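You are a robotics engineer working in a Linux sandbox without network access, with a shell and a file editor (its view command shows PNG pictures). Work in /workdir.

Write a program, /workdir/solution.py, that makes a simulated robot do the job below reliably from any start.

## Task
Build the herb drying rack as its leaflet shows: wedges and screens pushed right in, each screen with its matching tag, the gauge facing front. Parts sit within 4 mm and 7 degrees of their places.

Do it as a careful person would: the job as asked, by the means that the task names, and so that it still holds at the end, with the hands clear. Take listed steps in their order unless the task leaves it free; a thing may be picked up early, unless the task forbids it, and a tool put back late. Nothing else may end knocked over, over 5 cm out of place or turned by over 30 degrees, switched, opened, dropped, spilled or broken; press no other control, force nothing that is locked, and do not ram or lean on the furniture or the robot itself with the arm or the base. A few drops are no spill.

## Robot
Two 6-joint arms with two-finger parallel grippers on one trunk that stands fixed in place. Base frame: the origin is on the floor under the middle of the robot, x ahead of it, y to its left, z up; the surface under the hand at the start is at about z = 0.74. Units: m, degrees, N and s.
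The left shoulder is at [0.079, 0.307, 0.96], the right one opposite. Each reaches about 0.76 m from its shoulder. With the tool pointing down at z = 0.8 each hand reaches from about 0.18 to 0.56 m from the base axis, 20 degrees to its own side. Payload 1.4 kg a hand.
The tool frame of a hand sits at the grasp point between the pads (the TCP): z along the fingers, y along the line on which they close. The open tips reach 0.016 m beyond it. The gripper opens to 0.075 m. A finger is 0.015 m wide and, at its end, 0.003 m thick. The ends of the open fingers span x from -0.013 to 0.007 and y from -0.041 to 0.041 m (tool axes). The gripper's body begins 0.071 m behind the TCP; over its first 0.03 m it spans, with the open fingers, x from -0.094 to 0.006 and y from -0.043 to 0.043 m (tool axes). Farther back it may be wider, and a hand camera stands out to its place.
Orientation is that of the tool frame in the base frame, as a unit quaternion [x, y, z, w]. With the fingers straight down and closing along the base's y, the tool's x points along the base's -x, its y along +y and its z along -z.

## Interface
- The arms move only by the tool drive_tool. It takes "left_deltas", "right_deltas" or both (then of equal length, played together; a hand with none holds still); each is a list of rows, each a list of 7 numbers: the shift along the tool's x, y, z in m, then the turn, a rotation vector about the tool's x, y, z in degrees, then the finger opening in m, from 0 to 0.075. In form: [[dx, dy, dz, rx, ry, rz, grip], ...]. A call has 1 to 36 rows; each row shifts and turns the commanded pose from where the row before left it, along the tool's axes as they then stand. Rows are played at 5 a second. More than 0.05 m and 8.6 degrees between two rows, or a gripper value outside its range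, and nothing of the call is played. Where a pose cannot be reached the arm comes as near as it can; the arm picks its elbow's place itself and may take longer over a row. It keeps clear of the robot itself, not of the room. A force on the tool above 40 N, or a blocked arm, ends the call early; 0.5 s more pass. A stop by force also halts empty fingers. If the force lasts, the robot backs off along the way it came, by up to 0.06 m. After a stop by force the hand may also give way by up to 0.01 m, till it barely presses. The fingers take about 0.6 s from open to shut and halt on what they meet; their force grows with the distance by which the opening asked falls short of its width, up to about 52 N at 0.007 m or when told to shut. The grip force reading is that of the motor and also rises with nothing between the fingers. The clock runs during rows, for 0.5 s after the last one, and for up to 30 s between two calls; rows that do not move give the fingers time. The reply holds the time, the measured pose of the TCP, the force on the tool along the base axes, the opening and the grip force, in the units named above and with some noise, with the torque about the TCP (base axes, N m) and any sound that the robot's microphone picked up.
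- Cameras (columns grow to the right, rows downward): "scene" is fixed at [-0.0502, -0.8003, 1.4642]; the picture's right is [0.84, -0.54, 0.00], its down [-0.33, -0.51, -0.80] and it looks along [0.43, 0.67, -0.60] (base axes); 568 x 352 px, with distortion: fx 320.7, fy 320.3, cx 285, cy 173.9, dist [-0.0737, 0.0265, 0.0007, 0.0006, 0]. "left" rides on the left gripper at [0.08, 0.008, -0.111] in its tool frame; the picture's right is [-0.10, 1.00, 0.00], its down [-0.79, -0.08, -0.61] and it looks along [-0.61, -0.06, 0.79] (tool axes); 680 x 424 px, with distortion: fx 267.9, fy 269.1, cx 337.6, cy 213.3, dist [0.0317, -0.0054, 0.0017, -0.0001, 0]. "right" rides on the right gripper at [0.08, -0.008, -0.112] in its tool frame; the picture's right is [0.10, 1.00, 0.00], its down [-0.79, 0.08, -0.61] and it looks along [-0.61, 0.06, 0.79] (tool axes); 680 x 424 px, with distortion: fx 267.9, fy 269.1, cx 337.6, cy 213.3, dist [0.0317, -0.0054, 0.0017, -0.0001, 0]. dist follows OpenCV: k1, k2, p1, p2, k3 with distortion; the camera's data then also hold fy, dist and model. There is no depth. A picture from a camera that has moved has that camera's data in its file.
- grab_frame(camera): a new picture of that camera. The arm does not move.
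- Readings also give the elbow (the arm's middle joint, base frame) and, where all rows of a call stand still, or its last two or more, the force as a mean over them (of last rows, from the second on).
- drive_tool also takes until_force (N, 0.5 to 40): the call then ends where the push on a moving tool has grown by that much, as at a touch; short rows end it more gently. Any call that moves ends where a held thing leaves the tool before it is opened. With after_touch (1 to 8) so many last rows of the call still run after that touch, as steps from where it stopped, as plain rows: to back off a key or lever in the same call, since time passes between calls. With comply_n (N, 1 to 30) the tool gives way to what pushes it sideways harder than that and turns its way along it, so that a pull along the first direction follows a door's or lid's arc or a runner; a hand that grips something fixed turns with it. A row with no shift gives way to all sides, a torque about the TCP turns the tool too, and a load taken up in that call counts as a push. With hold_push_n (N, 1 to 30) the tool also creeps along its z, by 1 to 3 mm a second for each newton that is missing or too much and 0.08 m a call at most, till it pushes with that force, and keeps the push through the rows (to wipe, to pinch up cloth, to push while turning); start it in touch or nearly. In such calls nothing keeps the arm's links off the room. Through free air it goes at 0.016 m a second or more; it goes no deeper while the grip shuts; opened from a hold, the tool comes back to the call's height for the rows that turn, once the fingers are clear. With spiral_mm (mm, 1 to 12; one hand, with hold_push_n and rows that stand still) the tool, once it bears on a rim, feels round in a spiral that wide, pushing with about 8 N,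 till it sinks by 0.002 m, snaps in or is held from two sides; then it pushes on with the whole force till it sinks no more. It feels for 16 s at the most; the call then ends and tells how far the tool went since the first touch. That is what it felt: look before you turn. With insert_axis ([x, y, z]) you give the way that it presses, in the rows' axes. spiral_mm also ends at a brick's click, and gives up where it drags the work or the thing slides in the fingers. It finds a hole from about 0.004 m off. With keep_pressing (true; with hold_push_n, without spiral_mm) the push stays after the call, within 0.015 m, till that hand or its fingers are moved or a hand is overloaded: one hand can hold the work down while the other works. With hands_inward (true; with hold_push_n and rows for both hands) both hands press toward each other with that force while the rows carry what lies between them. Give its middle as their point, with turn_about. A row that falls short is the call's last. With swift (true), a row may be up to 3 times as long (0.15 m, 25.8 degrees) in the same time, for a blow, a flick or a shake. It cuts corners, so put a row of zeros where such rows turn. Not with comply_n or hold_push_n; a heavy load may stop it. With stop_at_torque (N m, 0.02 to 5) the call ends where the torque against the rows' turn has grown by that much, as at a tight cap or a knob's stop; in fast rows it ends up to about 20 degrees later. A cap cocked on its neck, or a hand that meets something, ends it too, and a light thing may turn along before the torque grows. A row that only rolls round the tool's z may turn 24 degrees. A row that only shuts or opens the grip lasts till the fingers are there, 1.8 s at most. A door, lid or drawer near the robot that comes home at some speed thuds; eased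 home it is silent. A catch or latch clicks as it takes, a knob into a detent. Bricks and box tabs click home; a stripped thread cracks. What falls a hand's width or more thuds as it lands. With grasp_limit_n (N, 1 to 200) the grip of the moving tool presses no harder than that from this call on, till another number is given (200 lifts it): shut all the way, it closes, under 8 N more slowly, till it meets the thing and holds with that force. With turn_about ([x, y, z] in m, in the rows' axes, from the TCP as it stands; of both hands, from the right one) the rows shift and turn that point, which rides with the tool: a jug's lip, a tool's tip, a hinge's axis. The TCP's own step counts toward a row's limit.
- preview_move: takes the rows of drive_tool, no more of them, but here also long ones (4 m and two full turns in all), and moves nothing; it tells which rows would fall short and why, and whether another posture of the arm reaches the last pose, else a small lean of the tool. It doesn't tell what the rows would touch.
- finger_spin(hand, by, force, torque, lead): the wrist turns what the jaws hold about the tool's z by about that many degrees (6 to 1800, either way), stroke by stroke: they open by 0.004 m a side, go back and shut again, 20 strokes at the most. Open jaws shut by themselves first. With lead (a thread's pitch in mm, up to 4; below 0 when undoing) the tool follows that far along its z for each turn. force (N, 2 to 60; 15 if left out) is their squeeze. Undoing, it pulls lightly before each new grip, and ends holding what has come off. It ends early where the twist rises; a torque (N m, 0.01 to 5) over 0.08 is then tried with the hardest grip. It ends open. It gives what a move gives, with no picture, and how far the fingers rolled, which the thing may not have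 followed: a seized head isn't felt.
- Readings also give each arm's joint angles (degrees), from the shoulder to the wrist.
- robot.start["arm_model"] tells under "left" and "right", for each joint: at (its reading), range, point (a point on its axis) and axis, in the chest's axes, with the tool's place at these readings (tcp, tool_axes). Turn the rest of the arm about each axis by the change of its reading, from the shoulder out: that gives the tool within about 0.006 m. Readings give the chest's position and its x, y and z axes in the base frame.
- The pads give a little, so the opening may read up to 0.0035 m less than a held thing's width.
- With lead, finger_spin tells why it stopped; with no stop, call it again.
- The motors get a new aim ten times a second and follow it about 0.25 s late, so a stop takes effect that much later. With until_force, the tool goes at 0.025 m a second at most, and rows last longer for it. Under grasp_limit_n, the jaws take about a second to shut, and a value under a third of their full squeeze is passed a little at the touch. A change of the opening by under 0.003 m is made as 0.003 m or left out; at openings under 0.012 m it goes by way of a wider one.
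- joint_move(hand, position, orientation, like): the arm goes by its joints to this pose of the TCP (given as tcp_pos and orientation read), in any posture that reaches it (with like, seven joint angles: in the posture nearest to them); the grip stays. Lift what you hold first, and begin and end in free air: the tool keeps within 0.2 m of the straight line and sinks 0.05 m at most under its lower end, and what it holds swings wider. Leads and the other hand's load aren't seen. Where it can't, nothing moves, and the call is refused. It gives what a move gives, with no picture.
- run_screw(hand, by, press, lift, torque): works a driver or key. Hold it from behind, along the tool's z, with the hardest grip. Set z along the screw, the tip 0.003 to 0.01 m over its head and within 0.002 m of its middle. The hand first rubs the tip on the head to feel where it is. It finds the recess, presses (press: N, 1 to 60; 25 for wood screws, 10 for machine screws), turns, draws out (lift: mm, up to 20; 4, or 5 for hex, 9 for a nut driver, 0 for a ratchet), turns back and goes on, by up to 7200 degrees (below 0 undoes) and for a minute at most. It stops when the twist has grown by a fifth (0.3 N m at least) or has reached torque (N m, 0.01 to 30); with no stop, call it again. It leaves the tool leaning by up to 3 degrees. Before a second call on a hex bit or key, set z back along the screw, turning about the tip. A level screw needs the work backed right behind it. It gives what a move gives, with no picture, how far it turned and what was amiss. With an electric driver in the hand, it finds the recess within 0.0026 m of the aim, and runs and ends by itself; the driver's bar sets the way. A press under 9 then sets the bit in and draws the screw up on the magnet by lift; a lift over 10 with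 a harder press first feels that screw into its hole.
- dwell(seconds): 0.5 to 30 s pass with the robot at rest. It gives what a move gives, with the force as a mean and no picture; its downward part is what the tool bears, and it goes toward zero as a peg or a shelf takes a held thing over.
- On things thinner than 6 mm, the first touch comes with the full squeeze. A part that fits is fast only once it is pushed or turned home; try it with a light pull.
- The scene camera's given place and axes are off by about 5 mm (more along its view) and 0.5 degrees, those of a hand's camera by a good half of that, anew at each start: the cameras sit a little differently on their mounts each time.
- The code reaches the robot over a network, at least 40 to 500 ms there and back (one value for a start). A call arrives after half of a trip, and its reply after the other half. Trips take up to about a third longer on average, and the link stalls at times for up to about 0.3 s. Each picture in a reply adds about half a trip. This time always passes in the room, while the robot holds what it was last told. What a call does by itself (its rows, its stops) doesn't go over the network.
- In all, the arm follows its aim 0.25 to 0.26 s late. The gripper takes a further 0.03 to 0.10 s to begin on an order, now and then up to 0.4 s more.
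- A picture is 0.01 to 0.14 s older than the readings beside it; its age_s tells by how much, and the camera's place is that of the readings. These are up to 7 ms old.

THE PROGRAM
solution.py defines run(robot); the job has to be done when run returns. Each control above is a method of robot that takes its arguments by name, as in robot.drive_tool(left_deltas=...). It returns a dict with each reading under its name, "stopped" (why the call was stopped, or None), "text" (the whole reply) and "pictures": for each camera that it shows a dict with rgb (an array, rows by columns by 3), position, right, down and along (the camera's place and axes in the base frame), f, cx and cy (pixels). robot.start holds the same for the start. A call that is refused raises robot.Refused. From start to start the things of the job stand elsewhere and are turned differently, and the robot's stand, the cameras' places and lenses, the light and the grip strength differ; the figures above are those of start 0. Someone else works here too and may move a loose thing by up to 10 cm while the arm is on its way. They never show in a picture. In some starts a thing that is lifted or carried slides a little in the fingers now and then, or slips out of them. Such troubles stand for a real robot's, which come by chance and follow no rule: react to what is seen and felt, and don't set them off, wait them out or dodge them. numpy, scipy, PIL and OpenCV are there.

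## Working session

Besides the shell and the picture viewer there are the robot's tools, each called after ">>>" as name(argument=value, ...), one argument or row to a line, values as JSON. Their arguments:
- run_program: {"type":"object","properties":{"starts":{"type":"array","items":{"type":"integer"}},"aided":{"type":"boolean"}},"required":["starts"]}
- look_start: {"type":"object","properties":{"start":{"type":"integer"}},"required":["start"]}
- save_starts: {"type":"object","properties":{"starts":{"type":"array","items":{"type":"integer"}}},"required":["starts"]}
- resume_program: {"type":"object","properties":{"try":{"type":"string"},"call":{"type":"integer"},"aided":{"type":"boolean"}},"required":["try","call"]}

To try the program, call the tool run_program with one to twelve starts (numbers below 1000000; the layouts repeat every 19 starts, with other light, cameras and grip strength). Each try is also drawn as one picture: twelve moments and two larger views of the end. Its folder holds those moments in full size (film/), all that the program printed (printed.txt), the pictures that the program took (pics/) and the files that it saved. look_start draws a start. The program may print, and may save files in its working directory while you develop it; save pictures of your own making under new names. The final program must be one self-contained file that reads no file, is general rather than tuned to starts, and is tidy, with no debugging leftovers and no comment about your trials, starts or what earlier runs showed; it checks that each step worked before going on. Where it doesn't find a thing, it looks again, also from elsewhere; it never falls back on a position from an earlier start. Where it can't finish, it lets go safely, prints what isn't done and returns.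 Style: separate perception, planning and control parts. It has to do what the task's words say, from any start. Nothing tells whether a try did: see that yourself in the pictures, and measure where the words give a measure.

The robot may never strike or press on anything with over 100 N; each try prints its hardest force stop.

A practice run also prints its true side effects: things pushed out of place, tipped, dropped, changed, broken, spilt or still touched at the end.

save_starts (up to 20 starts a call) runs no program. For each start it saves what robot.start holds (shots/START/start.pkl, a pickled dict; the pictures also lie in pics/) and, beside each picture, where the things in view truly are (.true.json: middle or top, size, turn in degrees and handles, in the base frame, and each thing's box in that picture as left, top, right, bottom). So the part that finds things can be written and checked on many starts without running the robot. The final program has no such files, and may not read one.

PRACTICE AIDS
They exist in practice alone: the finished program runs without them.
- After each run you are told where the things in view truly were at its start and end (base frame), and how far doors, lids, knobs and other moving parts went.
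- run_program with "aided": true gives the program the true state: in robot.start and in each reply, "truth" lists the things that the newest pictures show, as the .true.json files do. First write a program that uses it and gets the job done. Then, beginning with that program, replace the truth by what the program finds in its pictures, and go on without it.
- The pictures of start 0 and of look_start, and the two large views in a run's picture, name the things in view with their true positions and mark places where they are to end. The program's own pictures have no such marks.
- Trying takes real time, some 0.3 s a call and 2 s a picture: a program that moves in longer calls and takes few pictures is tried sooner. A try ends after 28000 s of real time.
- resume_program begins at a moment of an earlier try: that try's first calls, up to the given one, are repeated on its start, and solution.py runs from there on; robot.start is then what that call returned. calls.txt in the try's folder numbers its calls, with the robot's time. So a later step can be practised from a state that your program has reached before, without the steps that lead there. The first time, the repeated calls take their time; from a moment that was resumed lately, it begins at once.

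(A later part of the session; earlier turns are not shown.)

```bash
cd /workdir && cat src/44_world.py src/46_find.py
```

```text
# ==================================================================================================
# Perception: fitting the estimate to pictures
# ==================================================================================================

USUAL_BOARD = shift_mm(445, -40, 752)
BOARD_SPREAD = spread((60, 90, 1), (0.02, 0.02, 5))
SEARCH_ABOVE = 2.5          # pixels of doubt from which edges are no longer matched without a search
EDGE_SIGMAS = (2.5, 2, 1.6, 1.3, 1, 1, 0.8, 0.8)
SURELY_THERE, LIKELY_THERE, HARDLY_THERE = 0.85, 0.6, 0.3
GOOD_FIT = 0.35
GOOD_PICTURE = 0.5
FRESH_GRIP = spread((1.5, 0.5, 1.5), (0.5, 2.5, 0.5))
SLIDE = spread((7, 0.2, 7), (0.2, 12, 0.2))


def read_tool(reply, side):
    return make_pose(reply[side + "_tcp_pos"], Rotation.from_quat(reply[side + "_orientation"]).as_matrix())


def read_joints(reply, side):
    return solve_joints(invert(ARM_ROOTS[side]) @ read_tool(reply, side))


def hand_hulls(opening):
    """The faces of convex solids that cover a hand's fingers and body."""
    fingers = [(hull + opening / 2 * Y) * (1, side, 1) for hull in FINGER_HULLS for side in (1, -1)]
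    return [np.unique(ConvexHull(points).equations.round(6), axis=0) - (0, 0, 0, 0.7 * MM)
            for points in [box_corners(HAND_BODY), *fingers]]


@dataclass
class Fit:
    """How a body's expected look agrees with a picture; extent is its visible edges in pixels."""
    edges: float
    colour: float
    extent: float

    @property
    def score(self):
        return min(self.edges + 0.4 * self.colour, 2 * self.edges)

    @staticmethod
    def joined(fits):
        extent = sum(fit.extent for fit in fits)
        edges, colour = sum(np.array([fit.edges, fit.colour]) * fit.extent for fit in fits) / max(extent, 1)
        return Fit(edges, colour, extent)


class Sight:
    """Everything that can hide something from an arm's camera, as it stands at one moment."""

    def __init__(self, world, arm):
        self.lens, self.mount = world.lenses[arm], arm.camera.value
        self.bodies = [(body.shape, invert(body.pose)) for body in world.bodies if body.known]
        other = world.other_arm(arm)
        self.own_hulls, self.other_hulls = hand_hulls(arm.opening), hand_hulls(other.opening)
        self.other_tool = other.pose
        behind_hand = (SPHERE_LINKS != 6) | (SPHERE_RADII != HAND_BODY_SPHERE)
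        self.spheres = sphere_centres(other.links_at(other.joints))[behind_hand], SPHERE_RADII[behind_hand]

    def behind_arms(self, camera, points):
        hidden = spheres_hide(camera[:3, 3], points, *self.spheres)
        for tool, hulls in ((camera @ invert(self.mount), self.own_hulls), (self.other_tool, self.other_hulls)):
            eye, local = place_of(invert(tool), camera[:3, 3]), transform(invert(tool), points)
            for planes in hulls:
                hidden |= hull_hides(eye, local, planes)
        return hidden

    def behind_bodies(self, camera, points):
        points, hidden = points + 1.5 * MM * unit(camera[:3, 3] - points), np.zeros(len(points), bool)
        for shape, back in self.bodies:
            eye, local = place_of(back, camera[:3, 3]), transform(back, points)
            near = boxes_hide(eye, local, shape.bounds) & ~hidden
            hidden[near] = boxes_hide(eye, local[near], shape.boxes)
        return hidden

    def sees(self, camera, points, free=None):
        """Which points are in view; a picture's free pixels may stand in for the arms."""
        local = transform(invert(camera), points)
        seen = self.lens.shows(local)
        if seen.any():
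            seen[seen] = ~self.behind_arms(camera, points[seen]) if free is None else free.take(self.lens.cells(local[seen]))
            seen[seen] = ~self.behind_bodies(camera, points[seen])
        return seen

    def visible(self, camera, body, samples, free=None):
        return samples[self.sees(camera, transform(body.pose, samples.lifted()), free)]

    def hidden_sketch(self, camera, body):
        return [self.behind_bodies(camera, transform(body.pose, samples.lifted())) for samples, _ in body.shape.sketch]

    def free_pixels(self, camera):
        lens = self.lens
        grid = np.stack(np.meshgrid(np.arange(1.5, lens.width, 4), np.arange(1.5, lens.height, 4)), -1)
        hidden = self.behind_arms(camera, transform(camera, lens.rays(grid).reshape(-1, 3))).reshape(grid.shape[:2])
        hidden = cv2.resize(hidden.astype(np.uint8), (lens.width, lens.height), interpolation=cv2.INTER_NEAREST)
        return lens.usable & (hidden == 0)


class World:
    """What is believed about the robot and the things, and how pictures improve that."""

    def __init__(self, start):
        self.estimate = Estimate()
        self.rng = np.random.default_rng(0)
        self.robot = self.estimate.add(Frame(None, invert(USUAL_BOARD)), np.zeros(6))
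        self.estimate.loosen(self.robot, BOARD_SPREAD, np.eye(4))
        self.arms, self.lenses = [Arm(side, self.robot) for side in SIDES], {}
        for arm in self.arms:
            data = start["pictures"][arm.side]
            axes = Rotation.from_matrix(np.column_stack([data["right"], data["down"], data["along"]])).as_matrix()
            arm.camera.value = invert(read_tool(start, arm.side)) @ make_pose(data["position"], axes)
            arm.joints = read_joints(start, arm.side)
            self.estimate.add(arm.parent, ROOT_ERROR_SPREAD)
            self.estimate.add(arm, JOINT_ERROR_SPREAD)
            self.estimate.add(arm.camera, CAMERA_ERROR_SPREAD)
            self.lenses[arm] = Lens(data)
        self.board = Body("work board", board_shape())
        self.bodies = [self.board]
        self.base = self.add(Body("rack base", base_shape(), None, BASE_PLACE), spread((0.7, 0.7, 0.1), (0, 0, 0.2)))
        self.searching = True           # whether there may be parts in places that aren't known
        self.seats = leaflet_seats()
        self.parts = [self.add(Part(seat.kind), np.zeros(6)) for seat in self.seats]

    def add(self, body, spreads):
        self.bodies.append(body)
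        return self.estimate.add(body, spreads)

    def lose(self, part):
        """Takes a part to be no longer where it was."""
        if part.seat is not None:
            part.seat.part, part.seat.done = None, False
        part.value, part.lost_at = part.pose, part.centre
        part.parent, part.seat, part.known = None, None, False

    def holders_of(self, seat):
        return [holder.part for holder in seat.holders] or [self.base]

    def other_arm(self, arm):
        return next(other for other in self.arms if other is not arm)

    def load_of(self, arm):
        return next((body for body in self.bodies if body.parent is arm), None)

    def sway_modes(self):
        """The groups of seated parts that lean together, each with the change of all unknowns for a radian."""
        seated = [part for part in self.parts if part.seat and not part.held]
        frames = [part for part in seated if not part.seat.holders]
        for group in [seated] if len(seated) > len(frames) else [[frame] for frame in frames]:
            mode = np.zeros(self.estimate.size)
            for part in (part for part in group if len(part.seat.holders) != 1):
                _, y, z = part.pose[:3, 3]
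                twist = (0, SWAY_PIVOT, -y, 1, 0, 0) if part in frames else (0, SWAY_PIVOT - z, 0, 0, 0, 0)
                mode[part.slot] = adjoint(invert(part.pose)) @ (twist - part.jacobian(len(mode)) @ mode)
            yield group, mode

    def allow_sway(self, angle):
        for _, mode in self.sway_modes():
            self.estimate.covariance += angle ** 2 * np.outer(mode, mode)

    def picture(self, arm, rgb):
        return Picture(rgb, self.lenses[arm], arm, Sight(self, arm).free_pixels(arm.camera.pose))

    def fit_of(self, picture, body, sight=None):
        sight, camera = sight or Sight(self, picture.arm), picture.pose
        edges, faces = (sight.visible(camera, body, samples, picture.free).moved(body.pose)
                        for samples in (body.shape.edges, body.shape.sketch[1][0]))
        if len(edges) < 8:
            return Fit(0.0, 0.0, 0.0)
        _, normals, _, _, along = edge_geometry(picture.lens, camera, edges)
        bins = direction_bins(normals[:, 0], normals[:, 1])
        evidence = picture.edge_evidence(bins, transform(invert(camera), edges.points), 1)
        colour = sum(picture.paint_evidence(paint, transform(invert(camera), faces.points[faces.labels == paint]), 1).sum()
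                     for paint in np.unique(faces.labels))
        return Fit(evidence @ along / along.sum(), colour / max(len(faces), 5), along.sum() * body.shape.spacing)

    def _doubt(self, arm, edges, covariance):
        """By how many pixels edges may lie from where they are expected, at one standard deviation."""
        rows = edge_geometry(self.lenses[arm], arm.camera.pose, edges)[2]
        return float(np.sqrt(np.percentile(((rows @ covariance) * rows).sum(1), 80)))

    def _search(self, picture, sight, bodies, covariance, doubt):
        """The move, in the board's frame, that best lays a rigid group of bodies on a picture."""
        picture.pose, axes = picture.arm.camera.pose, make_pose(bodies[0].centre)
        mapping = adjoint(invert(axes))
        root = np.linalg.cholesky(mapping @ covariance @ mapping.T + 1e-12 * np.eye(6))
        placed = [(body.shape, invert(axes) @ body.pose, sight.hidden_sketch(picture.pose, body)) for body in bodies]
        gain = 400 if bodies[0] is self.board else 50 / bodies[0].shape.radius

        def score(rows, sigma):
            changes = axes @ twist_pose(rows @ root.T)
            fit = sum(match_scores(shape, changes @ pose, picture, sigma, hidden) * shape.radius for shape, pose, hidden in placed)
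            return gain * fit - 0.5 * (rows ** 2).sum(1)

        coarsest = max(doubt, 5) if bodies[0] is self.board else 5
        sigmas = [sigma for sigma in (16, 8, 4, 2) if sigma < coarsest for _ in range(4)]
        samples = self.rng.normal(size=(int(np.clip(500 * doubt, 2000, 8000)), 6))
        best = climb_peaks(score, samples, np.full(6, 0.8), sigmas + [2, 2], self.rng, 2 * len(sigmas) - 4)[0][0]
        return axes @ twist_pose(root @ best) @ invert(axes)

    def _rough_fit(self, picture, sight, bodies, values, correction, forced):
        """Searches for a group of bodies, led by the first, if its place in the picture is in doubt;
        returns the new correction."""
        arm, estimate, frame = picture.arm, self.estimate, bodies[0]
        edges = [sight.visible(arm.camera.pose, body, body.shape.sketch[0][0]).moved(body.pose) for body in bodies]
        bodies, edges = [b for b, e in zip(bodies, edges) if len(e) > 15 or b is self.board], Samples.joined(edges)
        if not bodies or len(edges) < 15:
            return correction
        unknowns = slice(0, estimate.size) if frame is self.board else frame.slot
        prior = estimate.covariance[unknowns, unknowns]
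        jacobian = estimate.relative_jacobian(frame, arm.camera)[:, unknowns]
        covariance = jacobian @ prior @ jacobian.T
        doubt = self._doubt(arm, edges, covariance)
        if doubt < SEARCH_ABOVE and not forced:
            return correction
        change = self._search(picture, sight, bodies, covariance * (4 if forced else 1), doubt)
        wanted, correction = invert(arm.camera.pose) @ change @ frame.pose, correction.copy()
        for _ in range(4):
            jacobian = estimate.relative_jacobian(frame, arm.camera, frame.pose)[:, unknowns]
            missing = pose_twist(invert(frame.pose) @ arm.camera.pose @ wanted) + jacobian @ correction[unknowns]
            correction[unknowns] = prior @ jacobian.T @ np.linalg.solve(jacobian @ prior @ jacobian.T + 1e-10 * np.eye(6), missing)
            estimate.apply(values, correction)
        return correction

    def _fit_edges(self, picture, bodies, forced):
        """Moves all unknowns to where the bodies' edges lie on the picture's; returns their covariance."""
        arm, estimate = picture.arm, self.estimate
        values, correction, sight = estimate.values(), np.zeros(estimate.size), Sight(self, arm)
        for body in bodies:
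            group = [b for b in bodies if not b.held] if body is self.board else [body]
            correction = self._rough_fit(picture, sight, group, values, correction, forced and body is self.board)
        for step, sigma in enumerate(EDGE_SIGMAS):
            if step % 4 == 0:
                sight = Sight(self, arm)
                seen = [(body, sight.visible(arm.camera.pose, body, body.shape.edges)) for body in bodies]
            information, pull = np.zeros((estimate.size, estimate.size)), np.zeros(estimate.size)
            for body, edges in seen:
                if len(edges) >= 8:
                    matrix, vector = edge_equations(picture, arm.camera.pose, body, edges, sigma)
                    jacobian = estimate.relative_jacobian(body, arm.camera)
                    information += jacobian.T @ matrix @ jacobian
                    pull += jacobian.T @ vector
            covariance = estimate.narrowed(information)
            correction = covariance @ (pull + information @ correction)
            estimate.apply(values, correction)
        picture.pose = arm.camera.pose
        return covariance

    def _match(self, picture):
        """Fits the estimate to a picture.  Bodies that aren't where they were thought to be are left
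        out.  Sets picture.fits, and returns whether the picture could be matched at all."""
        values, bodies = self.estimate.values(), [body for body in self.bodies if body.known]
        forced = False
        for _ in range(4):
            covariance = self._fit_edges(picture, bodies, forced)
            sight = Sight(self, picture.arm)
            fits = {body: self.fit_of(picture, body, sight) for body in bodies}
            picture.fits.update(fits)
            matched = Fit.joined(fits.values()).edges > GOOD_PICTURE
            astray = [body for body in bodies[1:] if fits[body].extent and fits[body].score < GOOD_FIT]
            if matched and not astray:
                self.estimate.covariance = covariance
                return True
            self.estimate.apply(values, np.zeros(self.estimate.size))
            if forced and not matched and not astray:
                break
            if matched or forced:
                bodies = [body for body in bodies if body not in astray]
            forced = not matched
        picture.pose = picture.arm.camera.pose
        return False

    def _follow_sway(self, picture):
        """Leans the seated parts to where a picture shows them."""
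        sight, angles = Sight(self, picture.arm), np.linspace(-5, 5, 81) * DEG
        for group, mode in self.sway_modes():
            scores = -0.1 * np.abs(angles)
            for part in group:
                poses = twist_pose(np.outer(angles, part.jacobian(len(mode)) @ mode)) @ part.pose
                scores += part.shape.radius * match_scores(part.shape, poses, picture, 2, sight.hidden_sketch(picture.pose, part))
            self.estimate.apply(self.estimate.values(), angles[scores.argmax()] * mode)
            self.estimate.covariance += (0.1 * DEG + min(abs(angles[scores.argmax()]), 0.3 * DEG)) ** 2 * np.outer(mode, mode)

    def _slid_value(self, picture, part):
        """A pose between the fingers that explains a picture clearly better than a held part's own, or None."""
        def values(rows):
            return PAD @ twist_pose(rows * SLIDE) @ invert(PAD) @ part.value

        def score(rows, sigma):
            return match_scores(part.shape, part.parent.pose @ values(rows), picture, sigma) - 0.01 * length(rows)

        samples = self.rng.normal(size=(30000, 6)) * self.rng.choice([0.3, 1], (30000, 6))
        rows, scores = climb_peaks(score, samples, np.array([0.3, 2, 0.3, 2, 0.2, 2]), [4, 2, 2, 2, 2, 2, 2], self.rng, 16)
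        return values(rows[0]) if scores[0] > score(np.zeros((1, 6)), 2)[0] + 0.06 else None

    def fuse(self, picture):
        """Improves the estimate with a new picture, which may show that the rack has swayed or that a held part has slid."""
        self._follow_sway(picture)
        belief, held = self.estimate.belief(), self.load_of(picture.arm) or self.load_of(self.other_arm(picture.arm))
        picture.matched = self._match(picture)
        if held is None or (held.parent is not picture.arm and picture.fits[held].extent < 100):
            return
        value = self._slid_value(picture, held)
        if value is not None:
            unslid = self.estimate.belief(), picture.matched, dict(picture.fits)
            self.estimate.restore(belief)
            self.estimate.reset(held, held.parent, value, FRESH_GRIP, held.parent.pose @ PAD)
            picture.matched = self._match(picture)
            if picture.fits[held].score < max(unslid[2][held].score + 0.05, LIKELY_THERE):
                self.estimate.restore(unslid[0])
                picture.pose, picture.matched, picture.fits = picture.arm.camera.pose, *unslid[1:]

    def lay_on(self, pictures, part, pose, spreads):
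        """Takes a part to lie near a pose, fits it to earlier pictures, and returns how well they show it."""
        axes, row, information = make_pose(place_of(pose, part.shape.centre)), np.zeros(6), np.eye(6)
        root = adjoint(axes) * spreads
        part.parent, part.value, part.known = None, pose, True
        sight = Sight(self, self.arms[0])
        seen = [(picture, sight.visible(picture.pose, part, part.shape.edges, picture.free)) for picture in pictures]
        for sigma in EDGE_SIGMAS:
            information, pull = np.eye(6), -row
            for picture, edges in seen:
                if len(edges) >= 8:
                    matrix, vector = edge_equations(picture, picture.pose, part, edges, sigma)
                    information, pull = information + root.T @ matrix @ root, pull + root.T @ vector
            row = row + np.linalg.solve(information, pull)
            part.value = axes @ twist_pose(spreads * row) @ invert(axes) @ pose
        self.estimate.reset(part, None, part.value, spreads * np.minimum(0.3 + 2 * np.sqrt(np.diag(np.linalg.inv(information))), 1), axes)
        sight = Sight(self, self.arms[0])
        return Fit.joined([self.fit_of(picture, part, sight) for picture in pictures])


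# ==================================================================================================
# Perception: finding parts that lie about
# ==================================================================================================

TABLE_LEVEL = -BOARD_THICKNESS * MM
WORK_AREA = np.array([[-260, -600], [260, 520]]) * MM
LYING_FLAT = spread((2, 2, 0.15), (0.2, 0.2, 3))
LYING_ASKEW = spread(2, 4)
IN_HOLDER = spread((0.8, 0.8, 0.4), (0.3, 0.3, 1))
PICTURES_PER_POSE = 4


class Ground:
    """The heights of all that a loose part could lie on, as far as it begins below a ceiling."""
    CELL = 2 * MM

    def __init__(self, world, part, ceiling=0.0):
        self.origin = WORK_AREA[0] - 0.15
        self.heights = np.full(((WORK_AREA[1] + 0.15 - self.origin) / self.CELL).astype(int), TABLE_LEVEL, np.float32)
        solids = [transform(body.pose, box_corners(box)) for body in world.bodies for box in body.shape.boxes
                  if body.known and body is not part and not body.held]
        for corners in sorted(solids, key=lambda corners: corners[:, 2].max()):
            if corners[:, 2].min() < max(ceiling, 30 * MM):
                outline = np.rint((corners[:, :2] - self.origin) / self.CELL).astype(np.int32)[:, ::-1]
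                cv2.fillConvexPoly(self.heights, cv2.convexHull(outline), float(corners[:, 2].max()))
        self.heights = cv2.erode(self.heights, np.ones((3, 3)))

    def under(self, points):
        cells = np.clip(np.rint((points[..., :2] - self.origin) / self.CELL).astype(int), 0, np.array(self.heights.shape) - 1)
        return self.heights[cells[..., 0], cells[..., 1]]

    def dropped(self, points, poses):
        """The poses, raised or lowered till one of some points on them touches."""
        points = applied(poses[:, :3], np.pad(points, ((0, 0), (0, 1)), constant_values=1))
        return shifted(poses, (self.under(points) - points[..., 2]).max(-1)[..., None] * Z)


def area_grid(spacing):
    return np.stack(np.meshgrid(*(np.arange(low, high, spacing) for low, high in WORK_AREA.T)), -1).reshape(-1, 2)


def near_board(world, places):
    return (np.abs(places) < world.board.shape.bounds[0, 3:5] + 40 * MM).all(1)


def colour_map(shape, pictures, places, ground):
    """How much some pictures show a shape's paints over places on the ground."""
    levels = [place_of(pose, shape.mass_centre)[2] for pose, _ in shape.rests]
    results, paints = [], np.unique(shape.sketch[1][0].labels)
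    for level in (min(levels), min(max(levels), 30 * MM)):
        points = np.column_stack([places, ground.under(places) + level])
        totals, counts = np.zeros(len(places)), np.ones(len(places))
        for picture in pictures:
            local = transform(invert(picture.pose), points)
            totals += np.max([picture.paint_evidence(paint, local, 2, shape.small) for paint in paints], 0)
            counts += picture.shows(points)
        results.append(totals / counts)
    return np.max(results, 0)


def view_scores(shape, poses, pictures, sigma):
    """How well a shape at many poses explains the pictures that show each pose best."""
    centres = place_of(poses, shape.centre)
    weights = np.array([p.shows(centres) * np.minimum(0.25 / length(centres - p.pose[:3, 3]), 1) ** 2 for p in pictures])
    weights[weights < np.sort(weights, 0)[-min(len(pictures), PICTURES_PER_POSE)]] = 0
    scores = np.zeros(len(poses))
    for picture, weight in zip(pictures, weights):
        if weight.any():
            scores[weight > 0] += weight[weight > 0] * match_scores(shape, poses[weight > 0], picture, sigma)
    return scores / (weights.sum(0) + 0.35)


def lying_places(world, part, pictures, near=None, reach=0.15):
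    """Poses in which a part might lie, best first, each with its score and the spread to give it.
    The search covers the whole work area, or the reach around and below a point.  A part that has gone
    missing may have fallen, and so lie in more ways than one that was laid out."""
    shape, rng, fallen = part.shape, world.rng, part.lost_at is not None
    ground = Ground(world, part, 0.0 if near is None else near[2])
    twins = np.array([other.centre for other in world.parts if other.kind is part.kind and other.known]).reshape(-1, 3)
    ways = [(pose, steady) for pose, steady in shape.rests if pose[2, 2] > 0.99 or fallen or not part.kind.level]
    rests, supports = np.array([pose for pose, _ in ways]), shape.probes[:90]
    likelihoods = np.array([steady + 20 * DEG * shape.small + 40 * DEG * (pose[2, 2] > 0.99) for pose, steady in ways])
    large, places = not shape.small, area_grid(5 * MM)
    if near is not None:
        places = places[np.argsort(length(places - near[:2]))[:int(np.pi * (reach / (5 * MM)) ** 2)]]
    odds = np.exp((4 if large else 6) * colour_map(shape, pictures, places, ground))
    odds *= np.where(ground.under(places) > 1 * MM, 0.7 if fallen else 0.1, 1) * np.where(near_board(world, places), 1, 0.2)
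    count = min(16000, 3000 + 12 * len(places)) if large else min(30000, 16000 + 6 * len(places))
    samples = np.column_stack([places[rng.choice(len(places), count, p=odds / odds.sum())] + rng.normal(0, 3 * MM, (count, 2)),
                               rng.normal(0, DEG, (count, 2)) * rng.choice([0, 0, 4, 10 * fallen] if large else [0, 0, 18], (count, 1)),
                               rng.uniform(-np.pi, np.pi, count),
                               rng.choice(len(rests), count, p=likelihoods / likelihoods.sum())])

    def poses_of(rows, lean=1):
        upright = turn(Z, rows[:, 4]) @ rests[np.rint(rows[:, 5]).astype(int)]
        leaning = turn(X, lean * rows[:, 2]) @ turn(Y, lean * rows[:, 3]) @ upright
        return ground.dropped(supports, shifted(leaning, np.pad(rows[:, :2], ((0, 0), (0, 1)))))

    def score(rows, sigma):
        poses = poses_of(rows)
        raised = place_of(poses, shape.mass_centre)[:, 2] - rests[np.rint(rows[:, 5]).astype(int), 2] @ [*shape.mass_centre, 1]
        taken = (length((place_of(poses, shape.centre)[:, None] - twins) * (1, 1, 0.5)) < 22 * MM).any(1)
        return (view_scores(shape, poses, pictures, sigma) - taken - (0.04 if fallen else 0.12) * (raised > 6 * MM)
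                - 0.08 * length(rows[:, 2:4]))

    widths = np.array([15 * MM, 15 * MM, 2 * DEG, 2 * DEG, 12 * DEG, 1e-6] if large else
                      [7 * MM, 7 * MM, 6 * DEG, 6 * DEG, 25 * DEG, 1e-6])
    sigmas = [8, 8, 8, 4, 4, 4, 2, 2, 2, 2] if large else [4, 4, 2, 2, 2, 2, 1, 1, 1, 1]
    rows, scores = climb_peaks(score, samples, widths, sigmas, rng, 10 + count // 600)
    result = []
    for pose, flat, value in zip(poses_of(rows), poses_of(rows, 0), scores):
        under = ground.under(transform(flat, shape.mass_centre + 8 * MM * sphere_directions(12)))
        level = np.ptp(under) < 1 * MM and gap_between(pose, flat)[1] < 8 * DEG and gap_between(pose, flat)[0] < 6 * MM
        result.append((flat, value, LYING_FLAT) if level else (pose, value, LYING_ASKEW))
    for pose in HOLDER_POSES.get(part.name, ()):
        if near is None or length(pose[:2, 3] - near[:2]) < reach:
            result.append((pose, view_scores(shape, pose[None], pictures, 2)[0] + 0.1, IN_HOLDER))
    return sorted(result, key=lambda place: -place[1])


def distinct_places(places, count, distance, angle=np.pi):
    """The first few places of a list that differ from each other by a distance or an angle."""
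    result = []
    for place in places:
        gaps = [gap_between(place[0], other[0]) for other in result]
        if len(result) < count and all(shift > distance or turned > angle for shift, turned in gaps):
            result.append(place)
    return result


def best_place(world, part, close, others, near):
    """Lays a part where it best explains some close pictures of the ground near a point; returns that fit."""
    part.known = False
    places = distinct_places(lying_places(world, part, close + others, near, 35 * MM), 4, 4 * MM, 12 * DEG)
    scores = [world.lay_on(close, part, pose, spreads).score + 0.3 * score for pose, score, spreads in places]
    pose, _, spreads = places[np.argmax(scores)]
    return world.lay_on(close, part, pose, spreads)
```

```bash
cd /workdir && cat src/50_space.py src/54_views.py
```

```text
# ==================================================================================================
# Planning: clearances and paths
# ==================================================================================================

AMPLE = 40 * MM             # clearances are not told apart beyond this
TRAVEL_CLEARANCE = 15 * MM
TRAVEL_HEIGHT = 45 * MM
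TRAVEL_ROOM = 2 * DEG
SELF_CLEARANCE = 15 * MM
STEEPEST_TRAY = 20 * DEG

# The surroundings, with a margin for how they vary: in the board's frame the table, the wall on the
# left and the other things on the right, then the leaning leaflet; in the robot's frame its stand.
TABLE = np.array([block((-260, 900), 3000, (-200, -BOARD_THICKNESS))[0], block(3000, (570, 900), 3000)[0],
                  block((-200, 300), (-900, -590), (-50, 22))[0]])
LEAFLET = shift_mm(200, -45, -BOARD_THICKNESS) @ turn(Y, 33 * DEG), np.array([block((0, 200), 600, (0, 340))[0]])
UNEXPLORED = np.array([block((-230, 260), 1100, (-50, 60))[0]])
STAND = np.array([block((-100, 175), 860, (775, 848))[0], block((-200, 40), 140, (0, 2000))[0]])

FINGER_SLACK = np.clip(-FINGER_POINTS[:, 2] * 0.03, 0, None)
MOVING_SPHERES = SPHERE_LINKS >= 2
ROOT_SPHERES = np.flatnonzero(SPHERE_LINKS <= 1)
HAND_SPHERES = np.flatnonzero(SPHERE_LINKS == 6)
HAND_OUTLINE = np.vstack([box_corners(HAND_BODY), both_fingers(finger_corners(FINGER_SECTIONS), 10 * MM)])


def hand_spheres(opening):
    """Centres and radii, in the tool's axes, that cover a hand."""
    spheres = ARM_SPHERES[6]
    return (np.vstack([both_fingers(FINGER_POINTS, opening), spheres[:, :3]]),
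            np.concatenate([FINGER_SLACK, FINGER_SLACK, spheres[:, 3]]))


def coarse_spheres(arm, joints, opening, load=None):
    """A few spheres that cover an arm, its fingers and what they hold, for each row of joints."""
    links = arm.links_at(joints)
    fingers = both_fingers(np.array([[0, 2, 6], [-8, 5, -14], [-5, 10, -40], [-35, 10, -40], [-70, 12, -58]]) * MM, opening)
    radii = np.tile(np.array([13, 20, 22, 24, 28]) * MM, 2)
    if load is not None:
        fingers = np.vstack([fingers, transform(load.value, load.shape.probes[::4])])
        radii = np.pad(radii, (0, len(fingers) - len(radii)), constant_values=3 * MM)
    centres = np.concatenate([sphere_centres(links), transform(links[..., 6, :, :], fingers)], -2)
    return centres, np.broadcast_to(np.concatenate([SPHERE_RADII, radii]), centres.shape[:-1])


class Solids:
    """Boxes at their poses, and the clearance of groups of spheres from them."""

    def __init__(self, placed):
        self.items = []
        for pose, boxes in placed:
            corners = transform(pose, box_corners(boxes))
            self.items.append((invert(pose), boxes, corners.min(0), corners.max(0)))

    def clearance(self, centres, radii, limit=AMPLE):
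        """centres is groups x spheres x 3; the result has one number, up to a limit, for each group."""
        result = np.full(len(centres), limit)
        lows, highs = centres - radii[:, None], centres + radii[:, None]
        group_lows, group_highs = lows.min(1), highs.max(1)
        for back, boxes, low, high in self.items:
            groups = np.flatnonzero(((group_lows < high + result[:, None]) & (group_highs > low - result[:, None])).all(1))
            reach = result[groups, None]
            near = lows[groups, :, 2] < high[2] + reach
            for axis in (0, 1):
                near &= (lows[groups, :, axis] < high[axis] + reach) & (highs[groups, :, axis] > low[axis] - reach)
            rows, spheres = np.nonzero(near)
            distances = box_distance(transform(back, centres[groups[rows], spheres]), boxes).min(1) - radii[spheres]
            np.minimum.at(result, groups[rows], distances)
        return result


def sphere_gaps(centres, radii, others, other_radii):
    """The least gap between each group of spheres and other spheres, which may be fixed."""
    squares = ((centres ** 2).sum(-1)[..., None] + (others ** 2).sum(-1)[..., None, :]
               - 2 * centres @ np.swapaxes(others, -1, -2))
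    return (np.sqrt(np.maximum(squares, 0)) - radii[..., None] - other_radii).min((-1, -2))


class Space:
    """The room that an arm has.  `moved` maps bodies to other poses than their own, or to None to
    leave them out; `other_joints` are postures of the other arm to keep clear of, if not its own."""

    def __init__(self, world, arm, moved=None, other_joints=None):
        self.arm, self.load = arm, world.load_of(arm)
        other = world.other_arm(arm)
        other_load = None if other_joints is None else world.load_of(other)
        poses = {body: body.pose for body in world.bodies if body.known and body not in (self.load, other_load)}
        poses.update(moved or {})
        placed = [(pose, body.shape.boxes) for body, pose in poses.items() if pose is not None]
        placed += [(np.eye(4), UNEXPLORED)] * world.searching
        self.solids = Solids([(np.eye(4), TABLE), *placed, LEAFLET, (world.robot.pose, STAND)])
        other_joints = other.joints[None] if other_joints is None else np.reshape(other_joints, (-1, 6))
        centres, radii = coarse_spheres(other, other_joints, other.opening, other_load)
        self.others = centres.reshape(-1, 3), radii.ravel()

    def apart(self, joints):
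        """The least clearance from the other arm in any of some postures."""
        return sphere_gaps(*coarse_spheres(self.arm, joints, FULL_OPENING, self.load), *self.others).min() - SELF_CLEARANCE

    def clearance(self, joints, opening, load=None, limit=AMPLE):
        """For each row of joints, the least gap of the arm, and of a load given as points in the
        tool's axes, to anything else."""
        links = self.arm.links_at(joints)
        points, radii = hand_spheres(opening)
        if load is not None:
            points, radii = np.vstack([points, load]), np.pad(radii, (0, len(load)))
        arm_centres = sphere_centres(links)
        between = MOVING_SPHERES & (SPHERE_LINKS < 6)
        centres = np.concatenate([transform(links[:, 6], points), arm_centres[:, between]], 1)
        radii = np.concatenate([radii, SPHERE_RADII[between]])
        gaps = [self.solids.clearance(centres, radii, limit)]
        bulk = np.flatnonzero((radii > 5 * MM) | (np.arange(len(radii)) % 9 == 0))
        gaps.append(sphere_gaps(arm_centres[:, HAND_SPHERES], SPHERE_RADII[HAND_SPHERES],
                                arm_centres[:, ROOT_SPHERES], SPHERE_RADII[ROOT_SPHERES]))
        if len(self.others[0]):
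            gaps.append(sphere_gaps(centres[:, bulk], radii[bulk], *self.others) - SELF_CLEARANCE)
            gaps.append(sphere_gaps(arm_centres, SPHERE_RADII, *self.others) - SELF_CLEARANCE)
        return np.min(gaps, 0)


def cheapest_route(weights, most_legs=5):
    """The nodes on the cheapest way from node 0 to node 1."""
    costs, sources = weights[0], []
    for _ in range(most_legs - 1):
        totals = costs[:, None] + weights
        sources.append(totals.argmin(0))
        costs = totals.min(0)
    route = [1]
    for previous in reversed(sources):
        route.insert(0, previous[route[0]])
    return [node for node, _ in itertools.groupby([0, *route])] if np.isfinite(costs[1]) else None


def free_route(nodes, blockage, most_checks):
    """A short way along straight legs from node 0 to node 1, or None.  blockage(i, j) gives a point
    at which a leg is blocked, if any; legs that pass near such points are tried last."""
    lengths = length(nodes[:, None] - nodes)
    weights, checked = (lengths ** 1.15 + 0.02) * (1 - np.eye(len(nodes))), np.zeros(lengths.shape, bool)
    for _ in range(most_checks):
        route = cheapest_route(weights)
        leg = route and next((leg for leg in zip(route, route[1:]) if not checked[leg]), None)
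        if leg is None:
            return route
        checked[leg], point = True, blockage(*leg)
        if point is not None:
            away = length(nodes - point)
            weights += ~checked * 0.1 * np.exp((lengths ** 2 - (away[:, None] + away) ** 2) / 0.1 ** 2)
            weights[leg] = np.inf
    return None


JOINT_LEVERS = np.array([0.5, 0.5, 0.45, 0.28, 0.2, 0.12])


def joint_line(start, end, spacing):
    count = 1 + int(length((end - start) * JOINT_LEVERS) / spacing)
    return np.linspace(start, end, count + 1)


def plan_path(world, arm, goal, opening, space=None):
    """Closely spaced joint rows from where an arm is to a goal, with the clearance at each, or None."""
    space, start, part, rng = space or Space(world, arm), arm.joints, world.load_of(arm), world.rng
    load = None if part is None else transform(part.value, part.shape.probes)
    ends, outline = np.array([start, goal]), HAND_OUTLINE if part is None else np.vstack([HAND_OUTLINE, load])
    end_gaps, end_rooms = space.clearance(ends, opening, load), joint_room(ends)

    def allowed(joints):
        away = length((joints[:, None] - ends) * JOINT_LEVERS)
        needed = np.minimum((end_gaps - 0.7 * MM - 0.1 * np.minimum(away, 0.01) + 0.15 * np.maximum(away - 0.02, 0)).min(1),
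                            TRAVEL_CLEARANCE)
        good = joint_room(joints) >= min(TRAVEL_ROOM, end_rooms.min() - 0.01 * DEG)
        poses = arm.links_at(np.vstack([joints, ends]))[:, 6]
        heights = transform(poses, outline)[..., 2].min(1)
        good &= heights[:-2] >= np.minimum((heights[-2:] - 4 * MM + 0.3 * np.maximum(away - 0.03, 0)).min(1), TRAVEL_HEIGHT)
        if part is not None and part.kind.level:
            uprights = (poses @ part.value)[:, 2, 2]
            good &= uprights[:-2] >= min(np.cos(STEEPEST_TRAY), uprights[-2:].min() - 0.02)
        if good.any():
            good[good] = space.clearance(joints[good], opening, load) >= needed[good]
        return good

    def blockage(i, j):
        line = joint_line(nodes[i], nodes[j], 6 * MM)
        for rows in (line[2::6], line):
            blocked = rows[~allowed(rows)]
            if len(blocked):
                return blocked[len(blocked) // 2] * JOINT_LEVERS
        return None

    tools = arm.links_at(ends)[:, 6]
    escapes = np.array([shifted(tool, distance * way) for tool in tools for way in (Z, -X, -tool[:3, 2])
                        for distance in (0.02, 0.045, 0.08)])
    for count in (0, 60, 200, 400):
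        fractions = np.clip(rng.uniform(-0.4, 1.4, count), 0, 1)
        scale = rng.choice([0.03, 0.07, 0.14, 0.24], (count, 1))
        vias = shifted(blend(*tools, fractions), scale * (rng.normal(0, 0.6, (count, 3)) + (-0.3, 0, 0.7)))
        vias[:, :3, :3] = turn(Z, rng.normal(0, 2 * scale[:, 0]))[:, :3, :3] @ vias[:, :3, :3]
        loose = start + fractions[:, None] * (goal - start) + 0.6 * scale * rng.normal(size=(count, 6)) / JOINT_LEVERS
        vias = np.vstack([arm.joints_for(escapes), arm.joints_for(vias), loose[::2]])
        nodes = np.vstack([ends, vias[allowed(vias)]])
        path = free_route(nodes * JOINT_LEVERS, blockage, 12 + count // 2)
        if path is not None:
            rows = np.vstack([start, *(joint_line(nodes[i], nodes[j], 3 * MM)[1:] for i, j in zip(path, path[1:]))])
            return rows, space.clearance(rows, opening, load)
    return None


def parking_postures(world, arm, postures):
    """Raised postures of an arm, those first that best keep out of the way of the other arm's postures."""
    rng, count = world.rng, 200
    side = np.sign(ARM_ROOTS[arm.side][1, 3])
    places = rng.uniform((0.18, 0.1, 0.98), (0.36, 0.6, 1.15), (count, 3)) * (1, side, 1)
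    tools = aimed_tool(places, side * rng.uniform(-20, 50, count) * DEG, rng.uniform(5, 60, count) * DEG)
    joints = arm.joints_for(world.robot.pose @ tools)
    good = joint_room(joints) > 2 * TRAVEL_ROOM
    good &= Space(world, arm, other_joints=postures).clearance(joints, arm.opening) > 0.7 * AMPLE
    others = world.other_arm(arm).links_at(postures)[:, 6, :3, 3]
    apart = length(transform(world.robot.pose, places[good])[:, None] - others).min(1)
    return joints[good][np.argsort(0.2 * length((joints[good] - arm.joints) * JOINT_LEVERS) - np.minimum(apart, 0.45))]


# ==================================================================================================
# Planning: where to take pictures from
# ==================================================================================================

VIEW_ROOM = 4 * DEG
VIEW_CLEARANCE = 18 * MM
VIEWS_COMPARED = 24


def point_rows(points):
    """How points shift with a twist about the origin: three rows for each point."""
    return np.vstack([np.hstack([np.eye(3), np.cross(np.eye(3), point).T]) for point in points])


def view_postures(world, arm, space, foci, distances, lowest, shunned):
    """Random free postures whose camera has one of the foci in view, from none of the shunned directions."""
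    rng, count = world.rng, 1500
    focus = foci[rng.integers(len(foci), size=count)]
    outward = focus - arm.parent.pose[:3, 3]
    tools = aimed_tool(np.zeros(3), np.arctan2(outward[:, 1], outward[:, 0]) + rng.normal(0, 50 * DEG, count),
                       rng.uniform(-25, 95, count) * DEG, rng.normal(0, 40 * DEG, count))
    rays = unit(world.lenses[arm].rays(rng.uniform((190, 60), (490, 200), (count, 2))))
    in_tool = transform(arm.camera.value, rays * rng.uniform(*distances, (count, 1)))
    tools[:, :3, 3] = focus - (tools[:, :3, :3] @ in_tool[..., None])[..., 0]
    joints, eyes = arm.joints_for(tools), place_of(tools, arm.camera.value[:3, 3])
    good = (joint_room(joints) > VIEW_ROOM) & (np.minimum(tools[:, 2, 3], eyes[:, 2]) > lowest)
    for eye in shunned:
        good &= (unit(eyes - focus) * unit(eye - focus)).sum(1) < np.cos(25 * DEG)
    joints = joints[good][:12 * VIEWS_COMPARED]
    return joints[space.clearance(joints, arm.opening) > VIEW_CLEARANCE][:VIEWS_COMPARED] if len(joints) else joints


def ranked_views(world, spaces, foci, distances, worth, lowest=0.0, shunned=()):
    """Pairs of an arm and its joints, the most worthwhile first; `spaces` has the room of each arm
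    that may move, and worth(arm, sight) rates an arm as it stands."""
    views = []
    for arm, space in spaces.items():
        sight, present = Sight(world, arm), arm.joints
        for joints in view_postures(world, arm, space, np.reshape(foci, (-1, 3)), distances, lowest, shunned):
            arm.joints = joints
            views.append((worth(arm, sight) * np.exp(-0.25 * length((joints - present) * JOINT_LEVERS)), arm, joints))
            arm.joints = present
    return [(arm, joints) for value, arm, joints in sorted(views, key=lambda view: -view[0]) if value > 0]


def measuring_worth(world, bodies, question):
    """Rates a view by how much it would sharpen some quantities, given as rows over the unknowns."""
    estimate = world.estimate
    before = np.trace(question @ estimate.covariance @ question.T)

    def worth(arm, sight):
        camera, information = arm.camera.pose, np.zeros((estimate.size, estimate.size))
        for body in bodies:
            few = body.shape.sketch[0][0]
            edges = sight.visible(camera, body, few).moved(body.pose)
            if len(edges) >= 8:
                _, _, rows, across, along = edge_geometry(sight.lens, camera, edges)
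                share = 0.3 * len(body.shape.edges) / len(few)
                weights = edge_weights(share, edges.labels, across, along * body.shape.spacing)
                jacobian = estimate.relative_jacobian(body, arm.camera)
                information += jacobian.T @ ((rows.T * weights) @ rows) @ jacobian
        return np.log(before / np.trace(question @ estimate.narrowed(information) @ question.T))

    return worth


def sharpness(sight, camera, points):
    """From 0 to 1, how well a camera shows small things at points on the ground."""
    offsets = camera[:3, 3] - points
    return sight.sees(camera, points) * np.minimum(0.3 / length(offsets), 1) ** 2 * np.clip(1.5 * unit(offsets)[:, 2], 0, 1)


def covering_worth(points, needs):
    """Rates a view by how much it shows of ground that needs looking at."""
    return lambda arm, sight: needs @ sharpness(sight, arm.camera.pose, points)
```

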